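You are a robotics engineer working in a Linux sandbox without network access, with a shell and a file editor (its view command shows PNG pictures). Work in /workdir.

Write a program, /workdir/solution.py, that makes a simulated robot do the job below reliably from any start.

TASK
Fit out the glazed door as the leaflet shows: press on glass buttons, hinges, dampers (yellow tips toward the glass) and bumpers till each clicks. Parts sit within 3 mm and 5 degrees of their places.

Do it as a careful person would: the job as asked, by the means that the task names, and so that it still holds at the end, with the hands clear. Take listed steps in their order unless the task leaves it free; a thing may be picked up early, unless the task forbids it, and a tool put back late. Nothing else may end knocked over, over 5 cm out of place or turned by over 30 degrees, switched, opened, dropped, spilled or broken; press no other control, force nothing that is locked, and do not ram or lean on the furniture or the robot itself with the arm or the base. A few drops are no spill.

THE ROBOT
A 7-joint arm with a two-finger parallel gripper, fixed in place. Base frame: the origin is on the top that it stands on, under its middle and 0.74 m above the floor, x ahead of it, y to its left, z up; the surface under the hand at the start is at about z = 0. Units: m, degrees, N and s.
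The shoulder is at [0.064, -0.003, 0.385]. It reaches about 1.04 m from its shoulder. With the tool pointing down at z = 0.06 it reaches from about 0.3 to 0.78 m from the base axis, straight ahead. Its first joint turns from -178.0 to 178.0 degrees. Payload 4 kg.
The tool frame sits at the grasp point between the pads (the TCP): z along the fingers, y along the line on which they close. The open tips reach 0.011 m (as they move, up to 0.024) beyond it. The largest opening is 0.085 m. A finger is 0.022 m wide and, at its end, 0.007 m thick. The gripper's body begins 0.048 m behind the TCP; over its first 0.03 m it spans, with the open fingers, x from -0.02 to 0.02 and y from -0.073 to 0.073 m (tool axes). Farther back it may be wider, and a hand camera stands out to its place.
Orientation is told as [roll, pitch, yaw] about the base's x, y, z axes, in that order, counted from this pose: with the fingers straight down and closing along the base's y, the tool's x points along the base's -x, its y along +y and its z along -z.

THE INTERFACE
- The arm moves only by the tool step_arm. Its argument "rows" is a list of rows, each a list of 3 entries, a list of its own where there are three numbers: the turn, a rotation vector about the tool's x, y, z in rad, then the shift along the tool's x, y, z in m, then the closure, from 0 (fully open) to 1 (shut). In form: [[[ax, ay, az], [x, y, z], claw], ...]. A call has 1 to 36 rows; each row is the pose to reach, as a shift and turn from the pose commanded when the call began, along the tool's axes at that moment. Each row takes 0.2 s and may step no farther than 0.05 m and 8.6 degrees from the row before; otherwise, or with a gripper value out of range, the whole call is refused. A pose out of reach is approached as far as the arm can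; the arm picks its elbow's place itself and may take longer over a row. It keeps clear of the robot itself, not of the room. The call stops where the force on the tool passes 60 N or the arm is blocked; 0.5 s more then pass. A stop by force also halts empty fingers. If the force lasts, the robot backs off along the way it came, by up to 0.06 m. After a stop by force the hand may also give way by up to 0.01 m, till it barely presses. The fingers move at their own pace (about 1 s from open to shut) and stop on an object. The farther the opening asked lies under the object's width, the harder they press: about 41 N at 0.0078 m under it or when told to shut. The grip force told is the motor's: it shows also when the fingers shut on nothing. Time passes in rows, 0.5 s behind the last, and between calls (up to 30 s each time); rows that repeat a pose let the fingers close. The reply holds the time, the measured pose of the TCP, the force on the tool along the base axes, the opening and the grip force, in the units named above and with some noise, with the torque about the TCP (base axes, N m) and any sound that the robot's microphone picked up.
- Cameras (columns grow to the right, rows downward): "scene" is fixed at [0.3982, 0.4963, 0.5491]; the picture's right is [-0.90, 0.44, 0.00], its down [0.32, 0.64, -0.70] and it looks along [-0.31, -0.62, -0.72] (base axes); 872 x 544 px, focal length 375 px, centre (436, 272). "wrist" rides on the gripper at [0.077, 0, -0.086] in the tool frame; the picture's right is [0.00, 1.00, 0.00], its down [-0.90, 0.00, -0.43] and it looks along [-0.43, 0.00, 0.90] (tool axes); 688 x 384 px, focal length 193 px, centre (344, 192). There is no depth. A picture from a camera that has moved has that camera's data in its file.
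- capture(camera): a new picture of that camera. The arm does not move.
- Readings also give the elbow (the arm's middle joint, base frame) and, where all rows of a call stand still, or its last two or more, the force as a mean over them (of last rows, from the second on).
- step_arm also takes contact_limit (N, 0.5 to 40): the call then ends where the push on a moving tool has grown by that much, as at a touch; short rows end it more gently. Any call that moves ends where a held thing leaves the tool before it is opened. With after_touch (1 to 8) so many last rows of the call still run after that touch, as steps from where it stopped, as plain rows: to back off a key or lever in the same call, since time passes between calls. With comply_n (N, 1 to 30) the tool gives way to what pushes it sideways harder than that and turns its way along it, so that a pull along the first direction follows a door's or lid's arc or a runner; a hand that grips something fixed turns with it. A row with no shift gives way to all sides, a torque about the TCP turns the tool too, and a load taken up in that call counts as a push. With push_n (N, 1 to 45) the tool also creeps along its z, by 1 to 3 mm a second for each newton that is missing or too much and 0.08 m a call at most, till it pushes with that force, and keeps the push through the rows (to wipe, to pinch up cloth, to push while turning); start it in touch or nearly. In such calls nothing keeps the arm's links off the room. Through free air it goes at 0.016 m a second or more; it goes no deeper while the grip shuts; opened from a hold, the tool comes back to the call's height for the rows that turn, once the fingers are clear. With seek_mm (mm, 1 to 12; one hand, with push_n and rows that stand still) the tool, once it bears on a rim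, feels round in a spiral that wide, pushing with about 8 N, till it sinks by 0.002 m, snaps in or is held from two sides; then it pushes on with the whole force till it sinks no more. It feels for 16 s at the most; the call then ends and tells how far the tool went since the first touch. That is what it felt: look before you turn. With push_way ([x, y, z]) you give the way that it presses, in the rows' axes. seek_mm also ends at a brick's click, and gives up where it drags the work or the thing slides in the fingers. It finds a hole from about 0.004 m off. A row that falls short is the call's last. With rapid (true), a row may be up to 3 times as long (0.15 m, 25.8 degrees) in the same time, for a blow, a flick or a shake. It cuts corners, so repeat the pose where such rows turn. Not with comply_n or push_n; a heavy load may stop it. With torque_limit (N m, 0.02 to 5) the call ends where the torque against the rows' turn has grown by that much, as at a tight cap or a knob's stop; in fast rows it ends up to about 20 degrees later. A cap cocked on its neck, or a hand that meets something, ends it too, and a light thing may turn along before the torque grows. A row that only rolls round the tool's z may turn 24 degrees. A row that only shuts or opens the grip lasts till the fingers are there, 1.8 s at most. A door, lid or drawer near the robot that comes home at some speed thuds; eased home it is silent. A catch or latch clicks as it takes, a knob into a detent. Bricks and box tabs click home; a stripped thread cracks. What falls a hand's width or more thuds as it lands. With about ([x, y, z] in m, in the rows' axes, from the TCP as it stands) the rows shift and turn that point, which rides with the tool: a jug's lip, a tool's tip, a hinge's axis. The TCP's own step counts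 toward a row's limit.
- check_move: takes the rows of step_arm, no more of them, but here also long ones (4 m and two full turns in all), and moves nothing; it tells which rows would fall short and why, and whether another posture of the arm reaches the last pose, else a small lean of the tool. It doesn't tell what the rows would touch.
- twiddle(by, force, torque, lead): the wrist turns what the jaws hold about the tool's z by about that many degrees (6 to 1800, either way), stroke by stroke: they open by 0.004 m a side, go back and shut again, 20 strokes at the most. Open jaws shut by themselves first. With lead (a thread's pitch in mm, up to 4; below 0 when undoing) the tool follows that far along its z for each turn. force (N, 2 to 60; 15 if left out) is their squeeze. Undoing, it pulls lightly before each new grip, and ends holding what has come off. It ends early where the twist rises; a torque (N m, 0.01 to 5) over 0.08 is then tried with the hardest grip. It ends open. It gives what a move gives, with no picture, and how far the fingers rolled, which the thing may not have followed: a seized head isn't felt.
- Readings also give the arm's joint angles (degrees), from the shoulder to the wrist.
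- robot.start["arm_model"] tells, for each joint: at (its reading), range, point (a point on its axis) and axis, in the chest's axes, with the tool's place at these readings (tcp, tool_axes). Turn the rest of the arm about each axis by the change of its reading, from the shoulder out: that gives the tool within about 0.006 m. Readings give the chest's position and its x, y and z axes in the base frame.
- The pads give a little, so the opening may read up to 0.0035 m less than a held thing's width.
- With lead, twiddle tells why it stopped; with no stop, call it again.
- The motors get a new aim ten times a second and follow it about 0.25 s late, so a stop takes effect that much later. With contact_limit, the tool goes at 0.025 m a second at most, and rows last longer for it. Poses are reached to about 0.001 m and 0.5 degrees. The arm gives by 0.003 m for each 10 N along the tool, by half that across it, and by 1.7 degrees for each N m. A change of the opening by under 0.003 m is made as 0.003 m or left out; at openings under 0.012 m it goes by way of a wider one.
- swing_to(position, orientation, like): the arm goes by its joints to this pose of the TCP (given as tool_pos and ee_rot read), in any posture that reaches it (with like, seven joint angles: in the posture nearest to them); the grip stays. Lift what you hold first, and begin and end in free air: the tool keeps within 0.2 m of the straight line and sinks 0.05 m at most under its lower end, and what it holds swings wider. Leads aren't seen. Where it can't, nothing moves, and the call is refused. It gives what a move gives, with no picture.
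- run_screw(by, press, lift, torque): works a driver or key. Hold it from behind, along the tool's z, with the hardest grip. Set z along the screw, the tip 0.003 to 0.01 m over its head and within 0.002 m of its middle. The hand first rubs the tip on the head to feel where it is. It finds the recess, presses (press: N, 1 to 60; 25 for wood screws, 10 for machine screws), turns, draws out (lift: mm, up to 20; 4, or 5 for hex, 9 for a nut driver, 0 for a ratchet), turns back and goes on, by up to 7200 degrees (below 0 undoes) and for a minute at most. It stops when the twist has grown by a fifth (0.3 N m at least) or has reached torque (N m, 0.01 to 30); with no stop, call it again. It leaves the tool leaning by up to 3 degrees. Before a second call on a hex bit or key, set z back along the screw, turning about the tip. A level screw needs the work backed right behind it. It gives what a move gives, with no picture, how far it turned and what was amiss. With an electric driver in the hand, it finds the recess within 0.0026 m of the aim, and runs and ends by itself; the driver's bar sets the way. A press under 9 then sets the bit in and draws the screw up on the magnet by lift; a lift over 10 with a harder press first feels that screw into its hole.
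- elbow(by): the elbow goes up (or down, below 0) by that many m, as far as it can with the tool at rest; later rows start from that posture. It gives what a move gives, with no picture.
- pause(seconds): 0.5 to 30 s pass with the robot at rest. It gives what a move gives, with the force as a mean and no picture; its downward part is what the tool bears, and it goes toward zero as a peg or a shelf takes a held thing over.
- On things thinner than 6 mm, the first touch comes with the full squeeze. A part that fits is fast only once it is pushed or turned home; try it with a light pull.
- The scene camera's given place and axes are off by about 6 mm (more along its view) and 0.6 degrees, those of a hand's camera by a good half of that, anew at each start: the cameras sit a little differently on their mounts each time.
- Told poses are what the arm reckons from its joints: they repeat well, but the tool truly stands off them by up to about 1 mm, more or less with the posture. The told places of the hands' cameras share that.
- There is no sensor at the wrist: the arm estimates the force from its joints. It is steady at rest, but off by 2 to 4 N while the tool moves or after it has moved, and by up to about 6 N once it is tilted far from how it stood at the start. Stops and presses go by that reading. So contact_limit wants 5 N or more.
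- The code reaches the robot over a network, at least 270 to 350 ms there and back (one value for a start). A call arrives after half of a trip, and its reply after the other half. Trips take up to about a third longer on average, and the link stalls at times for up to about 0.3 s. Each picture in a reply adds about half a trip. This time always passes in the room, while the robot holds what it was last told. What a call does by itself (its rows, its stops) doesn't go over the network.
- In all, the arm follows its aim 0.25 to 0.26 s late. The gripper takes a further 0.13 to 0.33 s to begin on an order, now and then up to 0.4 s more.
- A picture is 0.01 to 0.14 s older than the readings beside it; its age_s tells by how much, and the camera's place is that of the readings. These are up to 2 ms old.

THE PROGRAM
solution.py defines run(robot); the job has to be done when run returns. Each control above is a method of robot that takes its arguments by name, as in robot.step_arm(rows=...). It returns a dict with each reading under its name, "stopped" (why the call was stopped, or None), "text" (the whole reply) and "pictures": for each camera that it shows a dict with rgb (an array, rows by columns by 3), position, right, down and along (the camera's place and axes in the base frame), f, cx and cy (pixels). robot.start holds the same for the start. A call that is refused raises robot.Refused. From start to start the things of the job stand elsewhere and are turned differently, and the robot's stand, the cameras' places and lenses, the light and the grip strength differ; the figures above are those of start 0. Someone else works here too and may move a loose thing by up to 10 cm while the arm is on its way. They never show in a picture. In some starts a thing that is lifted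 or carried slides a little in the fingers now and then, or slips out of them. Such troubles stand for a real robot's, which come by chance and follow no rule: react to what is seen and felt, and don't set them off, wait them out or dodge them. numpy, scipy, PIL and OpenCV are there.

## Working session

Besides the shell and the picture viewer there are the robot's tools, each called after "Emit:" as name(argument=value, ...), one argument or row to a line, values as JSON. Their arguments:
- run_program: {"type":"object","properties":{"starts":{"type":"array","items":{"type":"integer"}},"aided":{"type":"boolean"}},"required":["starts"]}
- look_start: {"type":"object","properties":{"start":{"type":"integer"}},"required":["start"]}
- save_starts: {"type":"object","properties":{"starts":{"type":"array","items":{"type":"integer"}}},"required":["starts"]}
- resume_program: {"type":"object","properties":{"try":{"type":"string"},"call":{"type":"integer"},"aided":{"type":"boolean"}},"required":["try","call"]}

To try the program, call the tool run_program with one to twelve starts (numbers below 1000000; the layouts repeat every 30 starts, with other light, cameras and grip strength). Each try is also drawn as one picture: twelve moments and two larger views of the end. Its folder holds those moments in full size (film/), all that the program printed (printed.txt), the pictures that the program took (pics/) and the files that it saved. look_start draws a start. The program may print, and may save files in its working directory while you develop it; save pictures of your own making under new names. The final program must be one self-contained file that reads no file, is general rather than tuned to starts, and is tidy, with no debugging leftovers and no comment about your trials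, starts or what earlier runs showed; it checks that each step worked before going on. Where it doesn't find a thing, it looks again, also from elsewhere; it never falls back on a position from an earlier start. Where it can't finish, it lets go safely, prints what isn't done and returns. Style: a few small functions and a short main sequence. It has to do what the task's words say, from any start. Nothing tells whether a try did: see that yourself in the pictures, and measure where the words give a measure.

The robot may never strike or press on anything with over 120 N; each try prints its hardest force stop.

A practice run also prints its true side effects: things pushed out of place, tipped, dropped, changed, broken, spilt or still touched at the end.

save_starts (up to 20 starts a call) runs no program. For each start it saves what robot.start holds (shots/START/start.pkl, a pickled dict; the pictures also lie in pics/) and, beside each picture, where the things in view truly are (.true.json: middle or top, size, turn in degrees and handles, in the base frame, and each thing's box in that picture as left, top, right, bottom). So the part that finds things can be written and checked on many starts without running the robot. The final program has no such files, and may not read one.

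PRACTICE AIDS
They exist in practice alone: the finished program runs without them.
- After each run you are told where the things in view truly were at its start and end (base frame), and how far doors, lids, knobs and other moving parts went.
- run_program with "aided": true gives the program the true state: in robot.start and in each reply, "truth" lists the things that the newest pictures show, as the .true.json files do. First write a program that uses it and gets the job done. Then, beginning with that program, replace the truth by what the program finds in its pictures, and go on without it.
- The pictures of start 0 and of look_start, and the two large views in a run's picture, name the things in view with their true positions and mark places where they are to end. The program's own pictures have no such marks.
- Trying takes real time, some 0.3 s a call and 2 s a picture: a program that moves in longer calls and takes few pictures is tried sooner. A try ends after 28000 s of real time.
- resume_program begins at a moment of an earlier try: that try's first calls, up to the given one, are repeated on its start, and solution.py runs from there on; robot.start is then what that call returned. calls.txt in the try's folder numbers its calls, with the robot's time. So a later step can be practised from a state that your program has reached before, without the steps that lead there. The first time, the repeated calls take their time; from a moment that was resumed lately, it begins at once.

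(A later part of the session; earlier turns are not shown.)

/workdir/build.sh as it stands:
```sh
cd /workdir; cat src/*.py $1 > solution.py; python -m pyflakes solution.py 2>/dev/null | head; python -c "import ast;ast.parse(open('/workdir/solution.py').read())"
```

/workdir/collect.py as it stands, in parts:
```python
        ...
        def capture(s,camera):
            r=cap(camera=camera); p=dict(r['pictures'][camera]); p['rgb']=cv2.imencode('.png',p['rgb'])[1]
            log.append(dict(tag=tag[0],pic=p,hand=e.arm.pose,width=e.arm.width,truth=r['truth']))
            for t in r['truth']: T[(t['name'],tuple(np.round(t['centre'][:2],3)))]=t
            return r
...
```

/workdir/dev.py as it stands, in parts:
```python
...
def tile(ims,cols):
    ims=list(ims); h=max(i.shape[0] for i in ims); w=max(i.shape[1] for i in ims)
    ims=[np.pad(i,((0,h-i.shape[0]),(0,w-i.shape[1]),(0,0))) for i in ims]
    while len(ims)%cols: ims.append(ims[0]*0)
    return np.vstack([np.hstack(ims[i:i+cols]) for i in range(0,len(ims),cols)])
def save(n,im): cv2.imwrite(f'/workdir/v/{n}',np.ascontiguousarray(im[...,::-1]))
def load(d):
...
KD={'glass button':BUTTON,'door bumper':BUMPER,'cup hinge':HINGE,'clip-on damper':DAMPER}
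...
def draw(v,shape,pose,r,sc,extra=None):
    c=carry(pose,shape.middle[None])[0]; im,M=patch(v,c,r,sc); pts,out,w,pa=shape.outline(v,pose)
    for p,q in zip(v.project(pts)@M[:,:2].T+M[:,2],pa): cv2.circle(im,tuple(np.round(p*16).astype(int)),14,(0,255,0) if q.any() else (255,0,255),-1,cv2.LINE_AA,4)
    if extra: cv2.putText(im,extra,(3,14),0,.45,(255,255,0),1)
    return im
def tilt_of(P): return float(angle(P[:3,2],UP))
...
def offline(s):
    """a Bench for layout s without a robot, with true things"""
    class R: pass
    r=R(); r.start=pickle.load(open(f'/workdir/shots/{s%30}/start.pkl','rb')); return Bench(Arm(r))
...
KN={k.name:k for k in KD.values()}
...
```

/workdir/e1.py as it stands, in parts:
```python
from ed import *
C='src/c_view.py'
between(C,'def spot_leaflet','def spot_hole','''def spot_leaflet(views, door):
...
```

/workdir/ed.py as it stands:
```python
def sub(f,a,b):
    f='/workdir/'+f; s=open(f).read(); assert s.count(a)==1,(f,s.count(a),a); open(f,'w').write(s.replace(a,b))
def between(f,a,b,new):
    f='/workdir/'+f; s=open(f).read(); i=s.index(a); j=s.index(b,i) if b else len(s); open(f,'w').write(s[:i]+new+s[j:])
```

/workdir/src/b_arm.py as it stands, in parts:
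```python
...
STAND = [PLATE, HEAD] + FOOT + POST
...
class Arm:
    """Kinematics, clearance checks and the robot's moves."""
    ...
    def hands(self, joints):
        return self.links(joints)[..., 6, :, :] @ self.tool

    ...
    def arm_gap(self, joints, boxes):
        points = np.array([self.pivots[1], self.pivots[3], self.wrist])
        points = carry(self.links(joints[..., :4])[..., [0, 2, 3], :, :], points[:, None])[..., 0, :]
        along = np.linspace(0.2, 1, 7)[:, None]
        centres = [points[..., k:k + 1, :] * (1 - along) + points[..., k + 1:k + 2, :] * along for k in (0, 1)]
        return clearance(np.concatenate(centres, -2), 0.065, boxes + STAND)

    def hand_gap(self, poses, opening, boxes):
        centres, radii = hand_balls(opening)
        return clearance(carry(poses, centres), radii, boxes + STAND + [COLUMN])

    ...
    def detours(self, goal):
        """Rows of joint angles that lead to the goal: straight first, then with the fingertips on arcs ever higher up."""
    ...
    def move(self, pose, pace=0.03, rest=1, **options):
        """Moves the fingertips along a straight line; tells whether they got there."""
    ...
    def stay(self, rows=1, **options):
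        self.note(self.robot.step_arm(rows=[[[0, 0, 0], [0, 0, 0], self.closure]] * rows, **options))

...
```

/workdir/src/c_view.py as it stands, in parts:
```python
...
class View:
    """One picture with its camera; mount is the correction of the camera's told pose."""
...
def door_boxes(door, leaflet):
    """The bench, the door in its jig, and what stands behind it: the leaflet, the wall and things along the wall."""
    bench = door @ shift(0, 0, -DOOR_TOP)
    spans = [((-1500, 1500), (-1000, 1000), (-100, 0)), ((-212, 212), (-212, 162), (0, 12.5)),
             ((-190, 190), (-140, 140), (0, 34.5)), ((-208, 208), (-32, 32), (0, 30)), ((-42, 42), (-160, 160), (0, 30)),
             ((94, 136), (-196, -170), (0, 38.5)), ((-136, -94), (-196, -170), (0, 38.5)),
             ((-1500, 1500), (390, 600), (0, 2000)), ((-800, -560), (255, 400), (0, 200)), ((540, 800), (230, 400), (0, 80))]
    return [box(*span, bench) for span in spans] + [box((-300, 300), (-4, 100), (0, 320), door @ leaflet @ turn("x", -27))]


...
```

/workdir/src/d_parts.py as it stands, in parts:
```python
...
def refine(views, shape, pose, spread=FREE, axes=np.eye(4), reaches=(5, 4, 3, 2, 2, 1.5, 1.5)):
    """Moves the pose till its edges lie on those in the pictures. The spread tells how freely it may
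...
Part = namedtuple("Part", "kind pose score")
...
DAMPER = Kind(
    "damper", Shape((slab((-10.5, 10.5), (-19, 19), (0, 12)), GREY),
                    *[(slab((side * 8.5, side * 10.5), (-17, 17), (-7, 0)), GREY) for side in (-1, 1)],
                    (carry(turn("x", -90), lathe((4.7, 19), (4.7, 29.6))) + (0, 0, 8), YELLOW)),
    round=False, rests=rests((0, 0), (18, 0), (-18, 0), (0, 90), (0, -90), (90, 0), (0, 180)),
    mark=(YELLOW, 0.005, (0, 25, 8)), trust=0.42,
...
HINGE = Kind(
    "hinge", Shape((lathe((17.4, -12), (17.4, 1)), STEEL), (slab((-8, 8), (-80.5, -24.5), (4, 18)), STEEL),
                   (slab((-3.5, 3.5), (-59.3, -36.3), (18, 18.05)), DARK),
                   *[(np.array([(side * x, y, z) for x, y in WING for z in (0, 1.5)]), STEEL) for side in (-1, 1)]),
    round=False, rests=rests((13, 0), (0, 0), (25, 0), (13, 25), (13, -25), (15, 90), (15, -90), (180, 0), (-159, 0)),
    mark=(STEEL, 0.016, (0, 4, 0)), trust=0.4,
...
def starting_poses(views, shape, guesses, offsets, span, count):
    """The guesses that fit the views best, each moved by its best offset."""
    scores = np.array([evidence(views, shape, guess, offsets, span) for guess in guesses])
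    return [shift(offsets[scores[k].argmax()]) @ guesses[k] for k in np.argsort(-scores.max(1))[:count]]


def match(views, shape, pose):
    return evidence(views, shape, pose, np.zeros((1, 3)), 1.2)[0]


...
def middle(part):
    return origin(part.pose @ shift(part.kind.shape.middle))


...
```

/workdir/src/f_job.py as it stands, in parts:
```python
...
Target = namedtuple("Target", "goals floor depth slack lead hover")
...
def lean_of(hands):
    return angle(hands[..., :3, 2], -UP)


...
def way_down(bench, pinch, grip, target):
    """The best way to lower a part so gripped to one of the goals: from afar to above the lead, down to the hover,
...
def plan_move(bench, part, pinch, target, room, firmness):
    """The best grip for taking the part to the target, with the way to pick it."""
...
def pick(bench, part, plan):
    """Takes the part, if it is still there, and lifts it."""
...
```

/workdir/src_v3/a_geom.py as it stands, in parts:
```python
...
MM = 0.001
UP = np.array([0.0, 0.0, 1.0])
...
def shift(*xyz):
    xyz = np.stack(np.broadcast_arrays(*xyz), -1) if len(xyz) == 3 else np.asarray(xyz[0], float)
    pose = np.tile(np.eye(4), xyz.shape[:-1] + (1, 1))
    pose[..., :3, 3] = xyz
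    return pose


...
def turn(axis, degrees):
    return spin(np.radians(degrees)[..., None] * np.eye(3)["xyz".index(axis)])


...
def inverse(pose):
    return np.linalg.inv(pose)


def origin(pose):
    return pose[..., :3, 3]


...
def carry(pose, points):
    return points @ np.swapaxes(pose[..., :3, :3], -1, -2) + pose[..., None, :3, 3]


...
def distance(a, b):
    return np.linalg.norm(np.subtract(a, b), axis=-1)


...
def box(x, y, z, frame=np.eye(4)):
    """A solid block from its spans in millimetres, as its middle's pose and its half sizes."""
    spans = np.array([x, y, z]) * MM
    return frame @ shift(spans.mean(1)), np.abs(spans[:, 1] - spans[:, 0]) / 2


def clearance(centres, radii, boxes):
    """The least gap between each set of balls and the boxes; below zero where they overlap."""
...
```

```bash
cd /workdir; p(){ awk -v a=$2 -v b=$3 '{t=substr($1,2)+0} t>=a&&t<=b' runs/$1/log.txt | cut -c1-165; }; p 043_start28 480 570; echo; p 043_start28 1100 1330; echo;  p 043_start4 660 800
```

```text
[486 c249 r299] seen glass button [ 0.272 -0.497  0.009] tilt 0 score 0.95 err [-1.7 -0.3 -1. ] true tilt 0 yaw 177.0
[486 c249 r302]   plan seat 1.4 room 0.004 0.45 leans 10 10 grip [ 0.   4.7 -1.3]
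[515 c264 r315]   held w 0.0256 top 0.091 err [-0.2 -1.7  0.9] true tilt 0 yaw -18.0 my tilt 0
[522 c269 r319]   lowered [-0.3 -0.  12.4  0.1 -0.1 -0.1] stopped in row 4: the force on
[524 c270 r320]   push 14  F 14.1 w 0.0256  snap [-0.  -0.3  2.9 -0.1 -0.1 -0.1]
[526 c271 r321]   open 8  F 6.2 w 0.0328  pop -0.5
[539 c277 r327]   door moved [-0.4 -0.4  0.1] [([-2.1, -0.0], -0.28)]
[549 c284 r332]   inspect 0.86 [-0.1 -0.2  1.7  1.9  0.1  0.1] err [-0.4 -1.3 -2.5] true tilt 0 yaw -18.0
[561 c291 r337]   lowered  None
[563 c292 r339]   push 22  F 23.3 w 0.0  snap -2.6
[565 c294 r340]   press True

[1100 c540 r683]   door moved [ 0.2 -0.2  0. ] [([-1.7, -0.2], 0.15)]
[1100 c540 r683] DONE damper
[1114 c550 r692] seen damper [0.326 0.016 0.017] tilt 0 score 0.67 err [-1.  -0.2 -1.4] true tilt 0 yaw 49.0
[1114 c550 r696]   plan seat 7.5 room 0.004 0.25 leans 60 60 grip [ -0.  -10.7   1.5]
[1158 c569 r716]   held w 0.0224 top 0.087 err [ 2.9 -1.6 -2.9] true tilt 4 yaw -90.0 my tilt 0
[1165 c574 r721]   lowered [-0.5  5.4  8.5 -0.1  0.  -0. ] stopped in row 5: the force on
[1167 c575 r722]   push 14  F 15.2 w 0.0224   [-0.4  4.7  8.  -1.2 -0.3 -0. ]
[1174 c580 r727]   lowered [ 0.5  4.  -0.7  1.   0.1  0.5] stopped in row 3: the force on
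[1176 c582 r729]   lowered [-0.8 -0.4 -0.2 -0.5 -0.  -0.1] None
[1178 c583 r731]   push 22  F 21.6 w 0.0228   [-0.6 -0.8 -0.7 -1.2 -0.4 -0.3]
[1180 c584 r732]   push 32  F 33.2 w 0.0228   [-0.5 -1.  -1.1 -2.  -0.7 -0.2]
[1187 c590 r737]   lowered [-0.5  3.3 -0.2  0.1  0.   0.4] None
[1189 c591 r739]   push 22  F 20.5 w 0.0228   [-0.6  3.3 -1.  -1.4 -0.4  0.2]
[1191 c592 r740]   push 32  F 30.7 w 0.0228   [-0.6  3.2 -1.1 -1.6 -0.7  0.2]
[1198 c598 r745]   lowered [ 0.5 -1.5 -0.3  0.5  0.2 -0.2] None
[1200 c599 r747]   push 22  F 22.5 w 0.0228   [ 0.4 -2.2 -1.2 -0.9 -0.2  0. ]
[1202 c600 r748]   push 32  F 30.4 w 0.0228   [ 0.5 -2.3 -1.3 -1.1 -0.4  0. ]
[1209 c606 r754]   lowered [-0.   6.3 -0.2  0.1 -0.1 -0.1] None
[1211 c607 r755]   push 22  F 21.3 w 0.0228   [-0.   6.2 -1.1 -0.9 -0.5 -0.2]
[1212 c608 r757]   push 32  F 33.7 w 0.0228   [-0.1  6.  -1.5 -1.4 -0.7 -0.2]
[1219 c614 r762]   lowered [ 0.5 -2.3 -1.3  0.7  0.  -0.2] None
[1221 c615 r763]   push 22  F 20.9 w 0.0228   [ 0.8 -3.  -1.7 -0.5 -0.1 -0.1]
[1223 c616 r765]   push 32  F 27.9 w 0.0224   [ 1.3 -3.7 -4.9 -0.3 -0.2  0.1]
[1229 c620 r769]   ! insert the damper did not go in
[1249 c629 r782]   lowered [-148.6  189.4  -36.3   11.2   -3.6  138.8] None
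[1273 c642 r800] seen damper [0.328 0.01  0.017] tilt 20 score 0.65 err [-1.  -0.2 -1.5] true tilt 21 yaw 58.0
[1273 c642 r806]   plan seat inf room 0.004 0.25
[1273 c642 r813]   plan seat inf room 0.0015 0.25
[1273 c642 r819]   plan seat inf room 0.004 0.25
[1273 c642 r828]   plan seat inf room 0.0015 0.25
[1273 c642 r830]   plan seat 3.1 room 0.004 0.25 leans 35 35 grip [-0.  -4.6  0.7]
[1273 c642 r833]   plan seat 2.8 room 0.004 0.25 leans 30 30 grip [-0.   8.8  2.9]
[1273 c642 r837]   plan seat 4.2 room 0.004 0.25 leans 30 30 grip [-0.  -4.4 -0.1]
[1273 c642 r841]   plan seat 3.7 room 0.004 0.25 leans 31 30 grip [-0.   8.8  2.9]
[1273 c642 r844]   plan seat 3.5 room 0.004 0.25 leans 30 30 grip [-0.  -4.4 -0.1]
[1273 c642 r846]   plan seat 3.2 room 0.004 0.25 leans 30 30 grip [-0.   8.8  2.9]
[1273 c642 r848]   plan seat 3.9 room 0.004 0.25 leans 25 25 grip [ 0.  -3.4 -1.3]
[1273 c642 r850]   plan seat 3.8 room 0.004 0.25 leans 25 25 grip [-0.  10.8  2.2]
[1273 c642 r851]   plan seat 3.6 room 0.004 0.25 leans 30 30 grip [-0.  -4.4 -0.1]
[1273 c642 r853]   plan seat 3.4 room 0.004 0.25 leans 25 25 grip [-0.  10.8  2.2]
[1273 c642 r854]   plan seat 4.0 room 0.004 0.25 leans 35 35 grip [-0.  -4.6  0.7]
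[1273 c642 r856]   plan seat 3.7 room 0.004 0.25 leans 30 30 grip [-0.   8.8  2.9]
[1273 c642 r858]   plan seat 3.5 room 0.004 0.25 leans 30 30 grip [-0.  -4.4 -0.1]
[1273 c642 r860]   plan seat 3.1 room 0.004 0.25 leans 30 30 grip [-0.   8.8  2.9]
[1273 c642 r861]   plan seat 3.4 room 0.004 0.25 leans 30 30 grip [-0.  -4.4 -0.1]
[1273 c642 r863]   plan seat 3.0 room 0.004 0.25 leans 30 30 grip [-0.   8.8  2.9]
[1273 c642 r865]   plan seat 3.3 room 0.004 0.25 leans 30 30 grip [-0.  -4.4 -0.1]
[1273 c642 r866]   plan seat 3.2 room 0.004 0.25 leans 25 25 grip [-0.  10.8  2.2]
[1273 c642 r867]   plan seat 3.3 room 0.004 0.25 leans 30 30 grip [-0.  -4.4 -0.1]
[1273 c642 r869]   plan seat 2.9 room 0.004 0.25 leans 30 30 grip [-0.   8.8  2.9]
[1273 c642 r870]   plan seat 3.4 room 0.004 0.25 leans 35 35 grip [-0.  -4.6  0.7]
[1273 c642 r872]   plan seat 3.0 room 0.004 0.25 leans 30 30 grip [-0.   8.8  2.9]
[1273 c642 r873]   plan seat 3.1 room 0.004 0.25 leans 30 30 grip [-0.  -4.4 -0.1]
[1273 c642 r875]   plan seat 2.6 room 0.004 0.25 leans 30 30 grip [-0.   8.8  2.9]
[1273 c642 r877]   plan table tilt 0 w 0.022 2.2 room 0.0015 0.45 leans 20 0 grip [ 0.   0.8 -2.5]

[691 c349 r414]   held w 0.0159 top 0.097 err [ 2.2  0.2 13.7] true tilt 1 yaw -90.0 my tilt 0
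[698 c354 r418]   lowered [-0.4  0.4 17.3  0.3 -0.2  0.3] stopped in row 3: the force on
[700 c355 r420]   push 14  F 11.2 w 0.0159   [-0.1  0.3 15.8 -0.1 -0.   0.3]
[717 c356 r434]   push 14 2.5 F 9.0 w 0.0159   [-0.4 -0.8 16.  -0.1 -0.3 -0.6]
[724 c362 r440]   lowered [-0.6  0.  16.6  0.  -0.1  0.4] stopped in row 3: the force on
[726 c363 r441]   push 14  F 12.8 w 0.0159   [-0.2 -0.4 16.1  0.2  0.   0.2]
[743 c364 r456]   push 14 5 F 10.3 w 0.0159   [ 5.4  1.1 17.2  2.   2.6 -1.3]
[749 c368 r460]   ! insert the hinge did not go in
[752 c371 r464]     swing_to heard None stopped the held thing left the tool; the commanded pose is now the measured one w 0.0
[754 c371 r464]   ! put_back the part has left the fingers
[768 c380 r480] seen hinge [0.352 0.14  0.013] tilt 29 score 0.58 err [ 0.1  0.7 -3. ] true tilt 40 yaw -110.0
[768 c380 r482]   plan seat 2.4 room 0.004 0.45 leans 16 20 grip [  0.  -38.2   4.9]
```

```bash
cd /workdir && export OMP_NUM_THREADS=1; python - <<'E'
from ed import *
sub('src/c_view.py','box((-300, 300), (-4, 100), (0, 320), door','box((-224, 224), (-4, 100), (0, 320), door')
E
cat > held.py <<'E'
from dev import *
out=[]
for r in sorted(glob.glob('runs/027*')+glob.glob('runs/03[37]*')+glob.glob('runs/04[2-9]*')+glob.glob('runs/05*')):
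    try: D=pickle.load(open(r+'/data.pkl','rb'))
    except Exception: continue
    for e in D['ev']:
        if e['what']!='held': continue
        P=D['pics'][e['pics'][0]]; k=KN[e['kind']]; c=carry(e['pose'],k.shape.middle[None])[0]
        T=[t for t in P['truth'] or [] if KD.get(t['name']) is k and distance(t['centre'],c)<.03]
        out.append(dict(run=r[5:],t=e['t'],kind=e['kind'],pose=e['pose'],pic=P['pic'],hand=P['hand'],width=P['width'],mount=D['mount'],truth=T[0] if T else None,
             bias=np.median([np.array(t['centre'])-origin(D['door'])+(0,0,.0095) for p in D['pics'] for t in p['truth'] or [] if t['name']=='glazed door'][:5],0)))
pickle.dump(out,open('held.pkl','wb'))
for o in out:
    k=KN[o['kind']]
    if o['truth']:
        d=np.array(o['truth']['centre'])-carry(o['pose'],k.shape.middle[None])[0]; h=d@o['hand'][:3,:3]*1e3
        if np.linalg.norm(d)>.003 or o['truth']['tilt']>3: print(o['run'],round(o['t']),o['kind'],'lean',round(lean_of(o['hand'])),'world',(d*1e3).round(1),'hand',h.round(1),'tilt',o['truth']['tilt'])
print(len(out),{k:sum(o['kind']==k for o in out) for k in KN})
E
python held.py
```

```text
027_start0 629 hinge lean 25 world [-2.3 -1.8 -6.7] hand [-0.2  0.4  7.3] tilt 3
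027_start0 812 damper lean 45 world [-0.6 -1.4  3.7] hand [ 3.7 -0.6 -1.6] tilt 2
027_start1 683 damper lean 30 world [ 0.5  0.3 -0.3] hand [ 0.6 -0.3  0. ] tilt 6
027_start5 598 glass button lean 35 world [ 0.4 -0.1 -0.8] hand [-0.8 -0.   0.4] tilt 4
027_start6 1040 bumper lean 25 world [ 0.6  1.2 -0.5] hand [ 0.7 -1.2  0.3] tilt 4
033_start8 570 hinge lean 25 world [-1.7 -2.2 -2.3] hand [-1.5  0.4  3.2] tilt 1
033_start9 501 hinge lean 15 world [-1.8  0.1 -2.6] hand [-1.1 -0.1  3. ] tilt 1
033_start9 926 damper lean 30 world [-1.9  0.5  2.4] hand [ 2.9  0.5 -1.2] tilt 0
043_start17 874 hinge lean 40 world [-0.7 -0.5 -3.9] hand [ 1.8 -0.2  3.6] tilt 0
043_start17 1704 damper lean 35 world [ 1.3 -0.4  1.9] hand [-0.6  1.2 -2. ] tilt 5
043_start28 718 glass button lean 30 world [2.4 1.1 1.8] hand [ 1.8  2.4 -1. ] tilt 8
043_start28 1158 damper lean 60 world [-2.9  1.6  2.9] hand [4.  1.6 1. ] tilt 4
043_start28 1531 bumper lean 0 world [1.1 0.1 2.8] hand [-0.1 -1.1 -2.8] tilt 1
043_start28 1921 bumper lean 70 world [-0.7  2.7 -1.6] hand [-2.3  1.4 -1.7] tilt 1
043_start4 691 hinge lean 15 world [ -2.2  -0.2 -13.7] hand [ 1.4  0.2 13.8] tilt 1
043_start4 801 hinge lean 20 world [ 2.2 -0.2  5.6] hand [ 0.2  0.2 -6. ] tilt 8
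043_start4 1229 damper lean 30 world [-1.2  0.5  2.8] hand [-2.4 -0.5 -1.8] tilt 4
043_start8 945 damper lean 20 world [-0.5  1.9 -0.1] hand [ 1.  -1.7 -0.3] tilt 13
043_start9 1591 bumper lean 70 world [-0.6 -0.8 -0.7] hand [-1.  -0.1 -0.7] tilt 4
162 {'glass button': 67, 'bumper': 29, 'hinge': 34, 'damper': 32}
```

```bash
cd /workdir && export OMP_NUM_THREADS=1; cat > t.py <<'E'
from dev import *
H=pickle.load(open('held.pkl','rb'))
ims=[]
for o in H:
    k=KN[o['kind']]
    if k.round or not o['truth']: continue
    d=np.array(o['truth']['centre'])-carry(o['pose'],k.shape.middle[None])[0]
    if np.linalg.norm(d)>.003 or o['truth']['tilt']>3:
        p=dict(o['pic']); p['rgb']=cv2.imdecode(p['rgb'],1); v=View(p,o['mount'],o['hand'],o['width'])
        ims.append(draw(v,k.shape,o['pose'],55,3,f"{o['run']} {(d@o['hand'][:3,:3]*1e3).round()} t{o['truth']['tilt']}"))
save('a.png',tile(ims[:12],4))
E
python t.py
```

```text
(no output)
```

View /workdir/v/a.png

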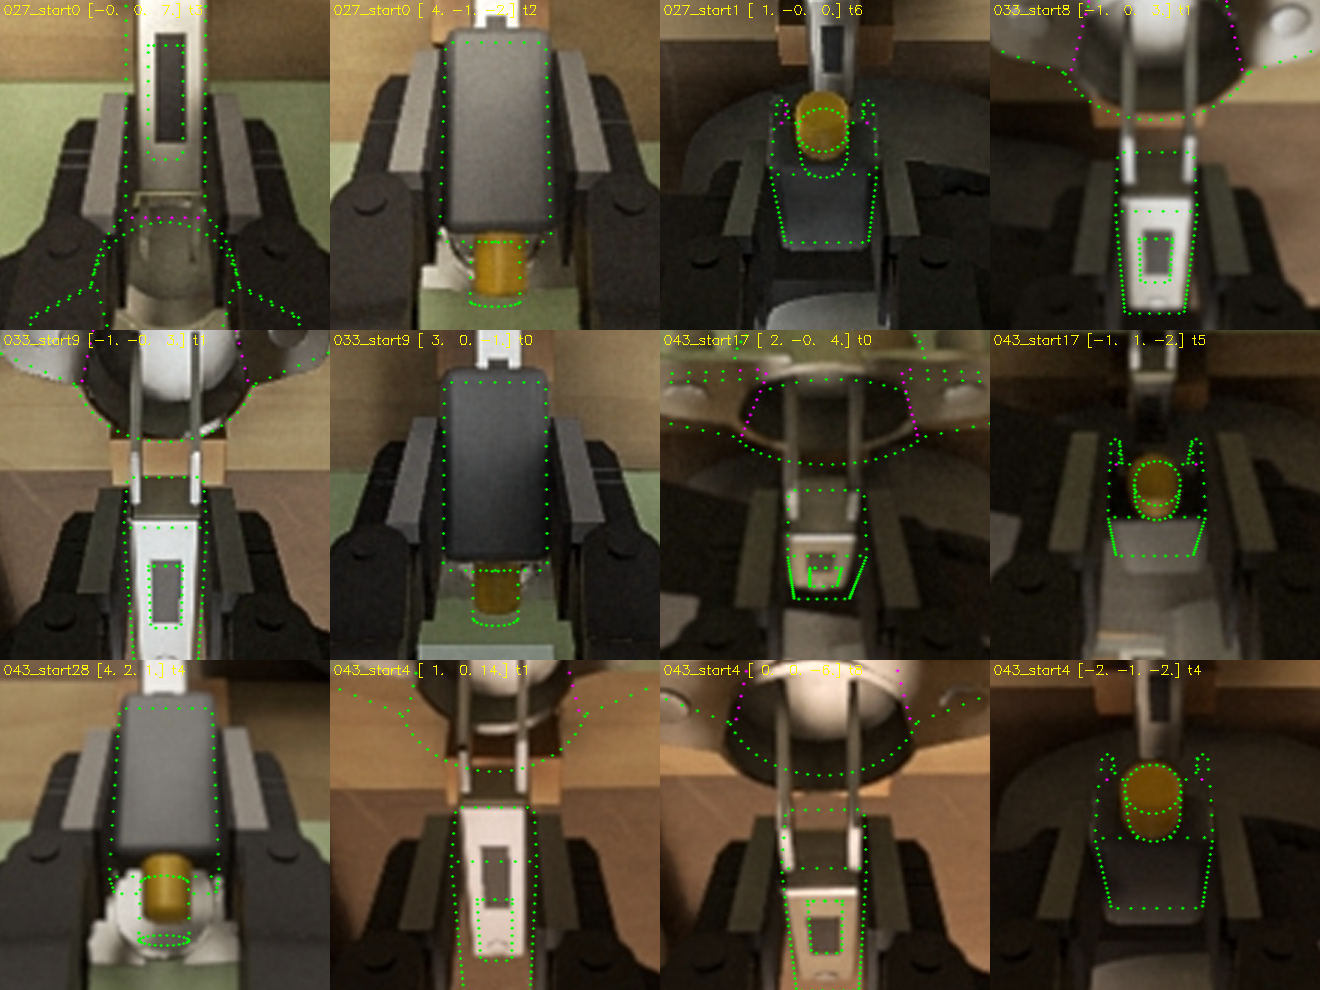

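```bash
cd /workdir && export OMP_NUM_THREADS=1; cat > t.py <<'E'
from dev import *
H=pickle.load(open('held.pkl','rb'))
def est(v,k,pose,hand,spread):
    pivot=pose@k.pinches[0].frame; pivot[:3,:3]=hand[:3,:3]
    guesses=pivot@turn('y',np.array([0,-6,6,-12,12]))@inverse(pivot)@pose
    offs=np.arange(-6,16.1,1)[:,None]*MM*hand[:3,2]
    starts=[pose]+starting_poses([v],k.shape,guesses,offs,1.5,3)
    P=[refine([v],k.shape,p,spread,hand,(3,2,2,1.5,1.5)) for p in starts]
    S=[match([v],k.shape,p)-.03*(i>0) for i,p in enumerate(P)]
    return P[np.argmax(S)],max(S),match([v],k.shape,pose)
for spread in eval(sys.argv[1]):
  R=[]
  for o in H:
    k=KN[o['kind']]
    if k.round or not o['truth']: continue
    p=dict(o['pic']); p['rgb']=cv2.imdecode(p['rgb'],1); v=View(p,o['mount'],o['hand'],o['width'])
    P,s,s0=est(v,k,o['pose'],o['hand'],spread)
    d=[(np.array(o['truth']['centre'])-carry(q,k.shape.middle[None])[0])@o['pose'][:3,:3]*1e3 for q in(o['pose'],P)]
    R.append(np.r_[k is HINGE,d[0],d[1],o['truth']['tilt'],abs(o['truth']['tilt']-tilt_of(P))])
    if len(sys.argv)>2 and max(np.linalg.norm(d,axis=1))>2.5: print(o['run'],o['kind'],round(lean_of(o['hand'])),'cam',round(o['hand'][:3,0]@o['pose'][:3,1]),d[0].round(1),d[1].round(1),'tilt',o['truth']['tilt'],round(tilt_of(P)),round(s0,2),round(s,2))
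  R=np.array(R)
  for h in (0,1): print(spread,h,np.sqrt((R[R[:,0]==h,1:]**2).mean(0)).round(1),np.abs(R[R[:,0]==h,1:]).max(0).round(1))
E
python t.py "[(.001,.0003,.003,.01,.1,.01)]" v;  python t.py "[(.0005,.0003,.002,.01,.05,.01),(.002,.0005,.002,.02,.1,.02),(.001,.001,.001,.02,.05,.02),(.003,.001,.005,.02,.2,.02)]"
```

```text
027_start0 hinge 25 cam -1 [-0.4 -2.9 -6.7] [0.4 2.5 8.2] tilt 3 8 0.19 0.46
027_start0 damper 0 cam 1 [0.4 0.2 1.7] [0.6 0.9 3.4] tilt 0 1 0.61 0.63
027_start0 damper 45 cam -1 [ 0.6 -1.5  3.7] [1.2 0.2 3.9] tilt 2 0 0.22 0.71
027_start5 hinge 0 cam -1 [0.5 0.1 0.7] [ 1.  -1.3  4.1] tilt 1 1 0.31 0.4
027_start6 hinge 10 cam -1 [-0.2 -0.3 -0.3] [-0.1 -1.1  3.3] tilt 0 2 0.41 0.46
033_start2 damper 10 cam -1 [-0.  -0.5  0.7] [-0.2 -0.9  2.8] tilt 0 1 0.52 0.68
033_start3 damper 15 cam -1 [-0.  -1.2  1.2] [-0.3 -1.   2.5] tilt 0 0 0.69 0.7
033_start8 hinge 25 cam 1 [ 0.4 -2.7 -2.3] [-0.  -0.4  0.8] tilt 1 1 0.31 0.49
033_start9 hinge 15 cam 1 [-0.1 -1.8 -2.6] [-0.3  0.5  0.5] tilt 1 1 0.45 0.5
033_start9 damper 30 cam -1 [-0.5 -1.9  2.4] [-0.4 -0.1  2.8] tilt 0 1 0.33 0.67
037_start10 hinge 25 cam -1 [ 0.7 -0.2  1. ] [ 0.4  3.8 15.2] tilt 2 4 0.41 0.47
042_start10 hinge 55 cam -1 [-0.1 -0.2 -0.1] [-0.4  1.2  2.9] tilt 0 1 0.42 0.45
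043_start17 hinge 40 cam 1 [-0.2 -0.9 -3.9] [ 0.5  0.8 -0.7] tilt 0 1 0.11 0.5
043_start28 damper 0 cam -1 [-0.3  2.1  1.3] [-0.1  1.7  1.8] tilt 1 1 0.47 0.55
043_start28 damper 60 cam -1 [-1.6 -2.9  2.9] [-1.1  4.8  8.3] tilt 4 1 0.23 0.62
043_start4 hinge 15 cam 1 [  0.2  -2.2 -13.7] [0.4 0.5 2.3] tilt 1 1 0.13 0.47
043_start4 hinge 20 cam 1 [0.2 2.2 5.6] [0.7 0.9 1.4] tilt 8 8 0.12 0.45
043_start4 damper 5 cam -1 [-0.  -0.9  2. ] [ 0.4 -1.5  2.6] tilt 0 1 0.55 0.57
043_start4 damper 30 cam 1 [-0.5 -1.2  2.8] [-0.4 -2.4  0.4] tilt 4 4 0.32 0.44
043_start8 damper 20 cam 1 [-1.7  1.  -0.1] [-1.6  2.5  2.2] tilt 13 3 0.39 0.49
043_start9 damper 45 cam 1 [0.5 0.7 2.4] [ 0.3 -0.5  0.9] tilt 2 3 0.49 0.7
043_start9 damper 30 cam -1 [-0.2 -0.9  1.3] [0.2 0.5 2.6] tilt 1 1 0.35 0.6
(0.001, 0.0003, 0.003, 0.01, 0.1, 0.01) 0 [0.6 1.  1.6 0.6 1.3 2.2 2.9 2.2] [ 1.7  2.9  3.7  1.6  4.8  8.3 13.  10.2]
(0.001, 0.0003, 0.003, 0.01, 0.1, 0.01) 1 [0.4 1.2 3.  0.5 1.1 3.3 1.7 1. ] [ 1.   2.9 13.7  1.3  3.8 15.2  8.   4.5]
(0.0005, 0.0003, 0.002, 0.01, 0.05, 0.01) 0 [0.6 1.  1.6 0.6 1.2 2.  2.9 2.4] [ 1.7  2.9  3.7  1.5  4.1  7.2 13.  10.6]
(0.0005, 0.0003, 0.002, 0.01, 0.05, 0.01) 1 [0.4 1.2 3.  0.5 1.1 2.  1.7 2. ] [ 1.   2.9 13.7  1.3  3.9  8.8  8.   8.1]
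(0.002, 0.0005, 0.002, 0.02, 0.1, 0.02) 0 [0.6 1.  1.6 0.6 1.5 2.4 2.9 2.6] [ 1.7  2.9  3.7  1.4  4.8  8.3 13.  10.3]
(0.002, 0.0005, 0.002, 0.02, 0.1, 0.02) 1 [0.4 1.2 3.  0.6 1.1 3.5 1.7 1. ] [ 1.   2.9 13.7  1.3  3.7 15.4  8.   2.9]
(0.001, 0.001, 0.001, 0.02, 0.05, 0.02) 0 [0.6 1.  1.6 0.7 1.1 2.  2.9 2.3] [ 1.7  2.9  3.7  1.5  3.9  6.8 13.  11. ]
(0.001, 0.001, 0.001, 0.02, 0.05, 0.02) 1 [0.4 1.2 3.  0.6 0.7 1.1 1.7 0.8] [ 1.   2.9 13.7  1.3  1.7  2.6  8.   2.5]
(0.003, 0.001, 0.005, 0.02, 0.2, 0.02) 0 [0.6 1.  1.6 0.7 3.1 3.5 2.9 2.8] [ 1.7  2.9  3.7  1.6  6.7  9.5 13.   9.1]
(0.003, 0.001, 0.005, 0.02, 0.2, 0.02) 1 [0.4 1.2 3.  0.6 1.5 5.6 1.7 1.4] [ 1.   2.9 13.7  1.3  5.5 26.4  8.   6. ]
```

```bash
cd /workdir && sed -n 436,458p runs/043_start17/calls.txt | tr '\n' ';'; cat > /tmp/x.py <<'E'

def run(robot):
    np.set_printoptions(precision=1,suppress=True,linewidth=200)
    arm=Arm(robot); arm.closure=1.0; P=arm.pose; y=np.array([.7071,.7071,0]); R=turn('z',-45)[:3,:3]
    def show(tag):
        r=robot.capture(camera='wrist'); T=[(t['centre'],t['tilt']) for t in r['truth'] if t['name']=='cup hinge' and t['centre'][1]>.1 and t['centre'][1]<.25]
        print(tag,(origin(arm.pose)-origin(P))@R*1e3,'F',np.array(arm.reply['force'])@R,str(arm.reply['stopped'])[:50],T)
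    arm.stay(3); show('start')
    for d in range(4,41,4):
        arm.move(shift(-y*d*MM-.001*UP)@P,pace=.002,rest=3); show(d)
        if d in(12,20): robot.capture(camera='scene')
        if np.linalg.norm(arm.reply['force'])>25: break
E
sh build.sh /tmp/x.py
```

```text
436 873.1 s swing_to;437 874.4 s swing_to;438 874.7 s capture;439 876.3 s step_arm;440 877.5 s step_arm;441 878.8 s step_arm;442 880.0 s step_arm;443 881.4 s step_arm;444 882.6 s step_arm;445 883.8 s step_arm;446 885.0 s step_arm;447 886.3 s step_arm;448 889.1 s step_arm;449 890.3 s step_arm;450 891.3 s step_arm;451 892.3 s step_arm;452 893.3 s step_arm;453 894.8 s step_arm;454 896.6 s step_arm;455 899.7 s step_arm;456 901.5 s step_arm;457 903.4 s step_arm;458 904.8 s step_arm;
```

Emit:
resume_program(
  try="043_start17",
  call=443,
  aided=true,
)

```text
start 17: the program ran to its end; ended at 908 s after 24 calls; force stops 0; side effects: gd hinge0 is still touched; picture: runs/044_start17/film.png
truly, at the start (base frame, m): glass button middle [0.635, -0.156, 0.01], turned -115.0 degrees; glass button middle [0.348, -0.16, 0.01], turned -22.0 degrees; glass button middle [0.413, -0.05, 0.008], turned 30.0 degrees; glass button middle [0.425, -0.268, 0.01], turned -133.0 degrees; cup hinge middle [0.105, 0.433, 0.014], turned -143.0 degrees; cup hinge middle [0.011, 0.292, 0.023], turned -48.0 degrees; clip-on damper middle [0.064, 0.364, 0.018], turned 77.0 degrees; clip-on damper middle [-0.089, 0.464, 0.01], turned 148.0 degrees; door bumper middle [0.535, 0.028, 0.007], turned -13.0 degrees; door bumper middle [0.615, -0.007, 0.007], turned 16.0 degrees; peg block middle [0.502, -0.099, 0.009], turned -45.0 degrees; glazed door middle [0.325, 0.184, 0.025], turned -45.0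 degrees; leaflet middle [0.558, 0.372, 0.133], turned -48.0 degrees
truly, at the end (base frame, m): glass button middle [0.258, 0.315, 0.034], turned 34.0 degrees; glass button middle [0.455, 0.116, 0.034], turned 28.0 degrees; glass button middle [0.194, 0.251, 0.034], turned 3.0 degrees; cup hinge middle [0.138, 0.161, 0.048], turned -45.0 degrees; cup hinge middle [0.299, -0.003, 0.037], turned -45.0 degrees; clip-on damper middle [0.064, 0.364, 0.018], turned 77.0 degrees; clip-on damper middle [-0.089, 0.464, 0.01], turned 148.0 degrees; glazed door middle [0.324, 0.184, 0.025], turned -45.0 degrees; hinge board middle [0.016, 0.348, 0.012], turned -48.0 degrees; leaflet middle [0.558, 0.372, 0.133], turned -48.0 degrees
start [0. 0. 0.] F [-0.4 -2.   3.5] None [([0.165, 0.189, 0.049], 0)]
4 [ 0.1 -1.6 -0.7] F [-1.3  0.1  4.8] None [([0.164, 0.188, 0.048], 3)]
8 [ 0.4 -9.3 -1.6] F [-0.6 -0.8  3.2] None [([0.159, 0.183, 0.047], 6)]
12 [ -0.1 -13.1  -2. ] F [-1.1 -1.8  0.6] None [([0.156, 0.18, 0.047], 6)]
16 [ -0.6 -15.9  -0.9] F [-1.6 -1.8 -0.1] None [([0.154, 0.179, 0.048], 6)]
20 [ -0.1 -19.6  -0.7] F [-1.2 -2.1  0.1] None [([0.152, 0.176, 0.048], 6)]
24 [  0.7 -24.3  -1.6] F [-0.6 -1.6  0.3] None [([0.149, 0.172, 0.047], 6)]
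28 [ -0.2 -28.1  -1. ] F [-0.7 -2.   0.7] None [([0.146, 0.17, 0.048], 6)]
32 [ -0.7 -31.6  -0.4] F [-0.6 -2.2  0.6] None [([0.143, 0.168, 0.048], 6)]
36 [  0.3 -36.6  -1.7] F [ 0.  -2.3  0.9] None [([0.14, 0.164, 0.047], 6)]
40 [  0.6 -39.1  -0.3] F [-0.3 -2.1  0.2] None [([0.138, 0.161, 0.048], 6)]
```

```bash
cd /workdir && export OMP_NUM_THREADS=1; cat > t.py <<'E'
from dev import *
D=pickle.load(open('runs/043_start17/data.pkl','rb'))
e=[e for e in D['ev'] if e['what']=='plan' and abs(e['t']-1260)<1 and e['ok']][0]
b=offline(17); b.door=D['door']; b.leaflet=D['leaflet']; b.boxes=lambda room=0:e['boxes']; b.arm.joints=e['joints']
part=Part(DAMPER,e['pose'],1); T=Target(*e['target'])
plan=plan_move(b,part,DAMPER.pinches[1],T,.004,.25); print(plan.cost,plan.pick.joints)
arm=b.arm; arm.joints=plan.pick.joints; arm.width=.0224; arm.load=carry(inverse(plan.grip),DAMPER.shape.corners[::3])
way=way_down(b,plan.pinch,plan.grip,T); print(way.joints)
def gaps(goal):
    for corners in arm.detours(goal):
        steps = np.concatenate([np.linspace(a, b, 3 + int(np.abs(b - a).max() / 3)) for a, b in zip(corners, corners[1:])]); poses=arm.hands(steps)
        G=np.array([arm.hand_gap(poses, arm.width, e['boxes']), 3 * arm.arm_gap(steps, e['boxes']),clearance(carry(poses, arm.load), 0, e['boxes'] + STAND)])
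        print(len(corners),(G.min(1)*1e3).round(),(G.argmin(1)/len(steps)).round(2),(G[:,[0,-1]].min(0)*1e3).round())
gaps(way.joints); arm.joints=way.joints; print(); gaps(plan.pick.joints)
E
python t.py
```

```text
Traceback (most recent call last):
  File "/workdir/t.py", line 3, in <module>
    e=[e for e in D['ev'] if e['what']=='plan' and abs(e['t']-1260)<1 and e['ok']][0]
                                                       ~^^^^^
KeyError: 't'
```

```bash
cd /workdir && export OMP_NUM_THREADS=1; sed -i "s/abs(e\['t'\]-1260)<1 and e\['ok'\]/e['kind']=='damper' and e['ok'] and distance(origin(e['pose'])[:2],(-.085,.514))<.012/" t.py; python t.py
```

```text
5.03388569341797 [  80.391   60.255  -30.     132.18   -19.688  -45.672 -140.789]
[ 52.564  47.462   0.    111.311  -5.714  56.076  -3.604]
3 [ -5. 113. -19.] [0.44 0.   0.42] [37. 23.]
6 [ 35. 113.  13.] [0.76 0.   0.86] [37. 23.]
6 [ 38. 110.  23.] [0.79 0.07 0.98] [37. 23.]
6 [34. 86. 14.] [0.1  0.1  0.87] [37. 23.]
6 [32. 80. 23.] [0.1  0.1  0.98] [37. 23.]
6 [23. 56. 23.] [0.11 0.11 0.97] [37. 23.]
6 [22. 50. 23.] [0.11 0.11 0.98] [37. 23.]
6 [10. 16. 23.] [0.13 0.13 0.99] [37. 23.]
6 [ 9. 14. 23.] [0.13 0.13 0.99] [37. 23.]
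6 [ -2. -20.  23.] [0.17 0.17 0.99] [37. 23.]
6 [ -2. -22.  23.] [0.17 0.17 0.99] [37. 23.]
6 [-22. -81.  23.] [0.19 0.19 0.99] [37. 23.]
6 [-23. -84.  23.] [0.2  0.2  0.99] [37. 23.]
6 [ -68. -219.    7.] [0.22 0.22 0.97] [37. 23.]
6 [ -43. -144.   23.] [0.21 0.21 0.99] [37. 23.]

3 [ -5. 113. -19.] [0.54 0.98 0.56] [23. 37.]
6 [ 35. 113.  13.] [0.22 0.98 0.12] [23. 37.]
6 [ 38. 110.  23.] [0.19 0.9  0.  ] [23. 37.]
6 [34. 86. 14.] [0.87 0.87 0.12] [23. 37.]
6 [32. 80. 23.] [0.87 0.87 0.  ] [23. 37.]
6 [23. 56. 23.] [0.85 0.85 0.02] [23. 37.]
6 [22. 50. 23.] [0.85 0.85 0.  ] [23. 37.]
6 [10. 16. 23.] [0.84 0.84 0.  ] [23. 37.]
6 [ 9. 14. 23.] [0.84 0.84 0.  ] [23. 37.]
6 [ -2. -20.  23.] [0.81 0.81 0.  ] [23. 37.]
6 [ -2. -22.  23.] [0.8 0.8 0. ] [23. 37.]
6 [-22. -81.  23.] [0.79 0.79 0.  ] [23. 37.]
6 [-23. -84.  23.] [0.78 0.78 0.  ] [23. 37.]
6 [ -68. -219.    7.] [0.77 0.77 0.02] [23. 37.]
6 [ -43. -144.   23.] [0.77 0.77 0.  ] [23. 37.]
```

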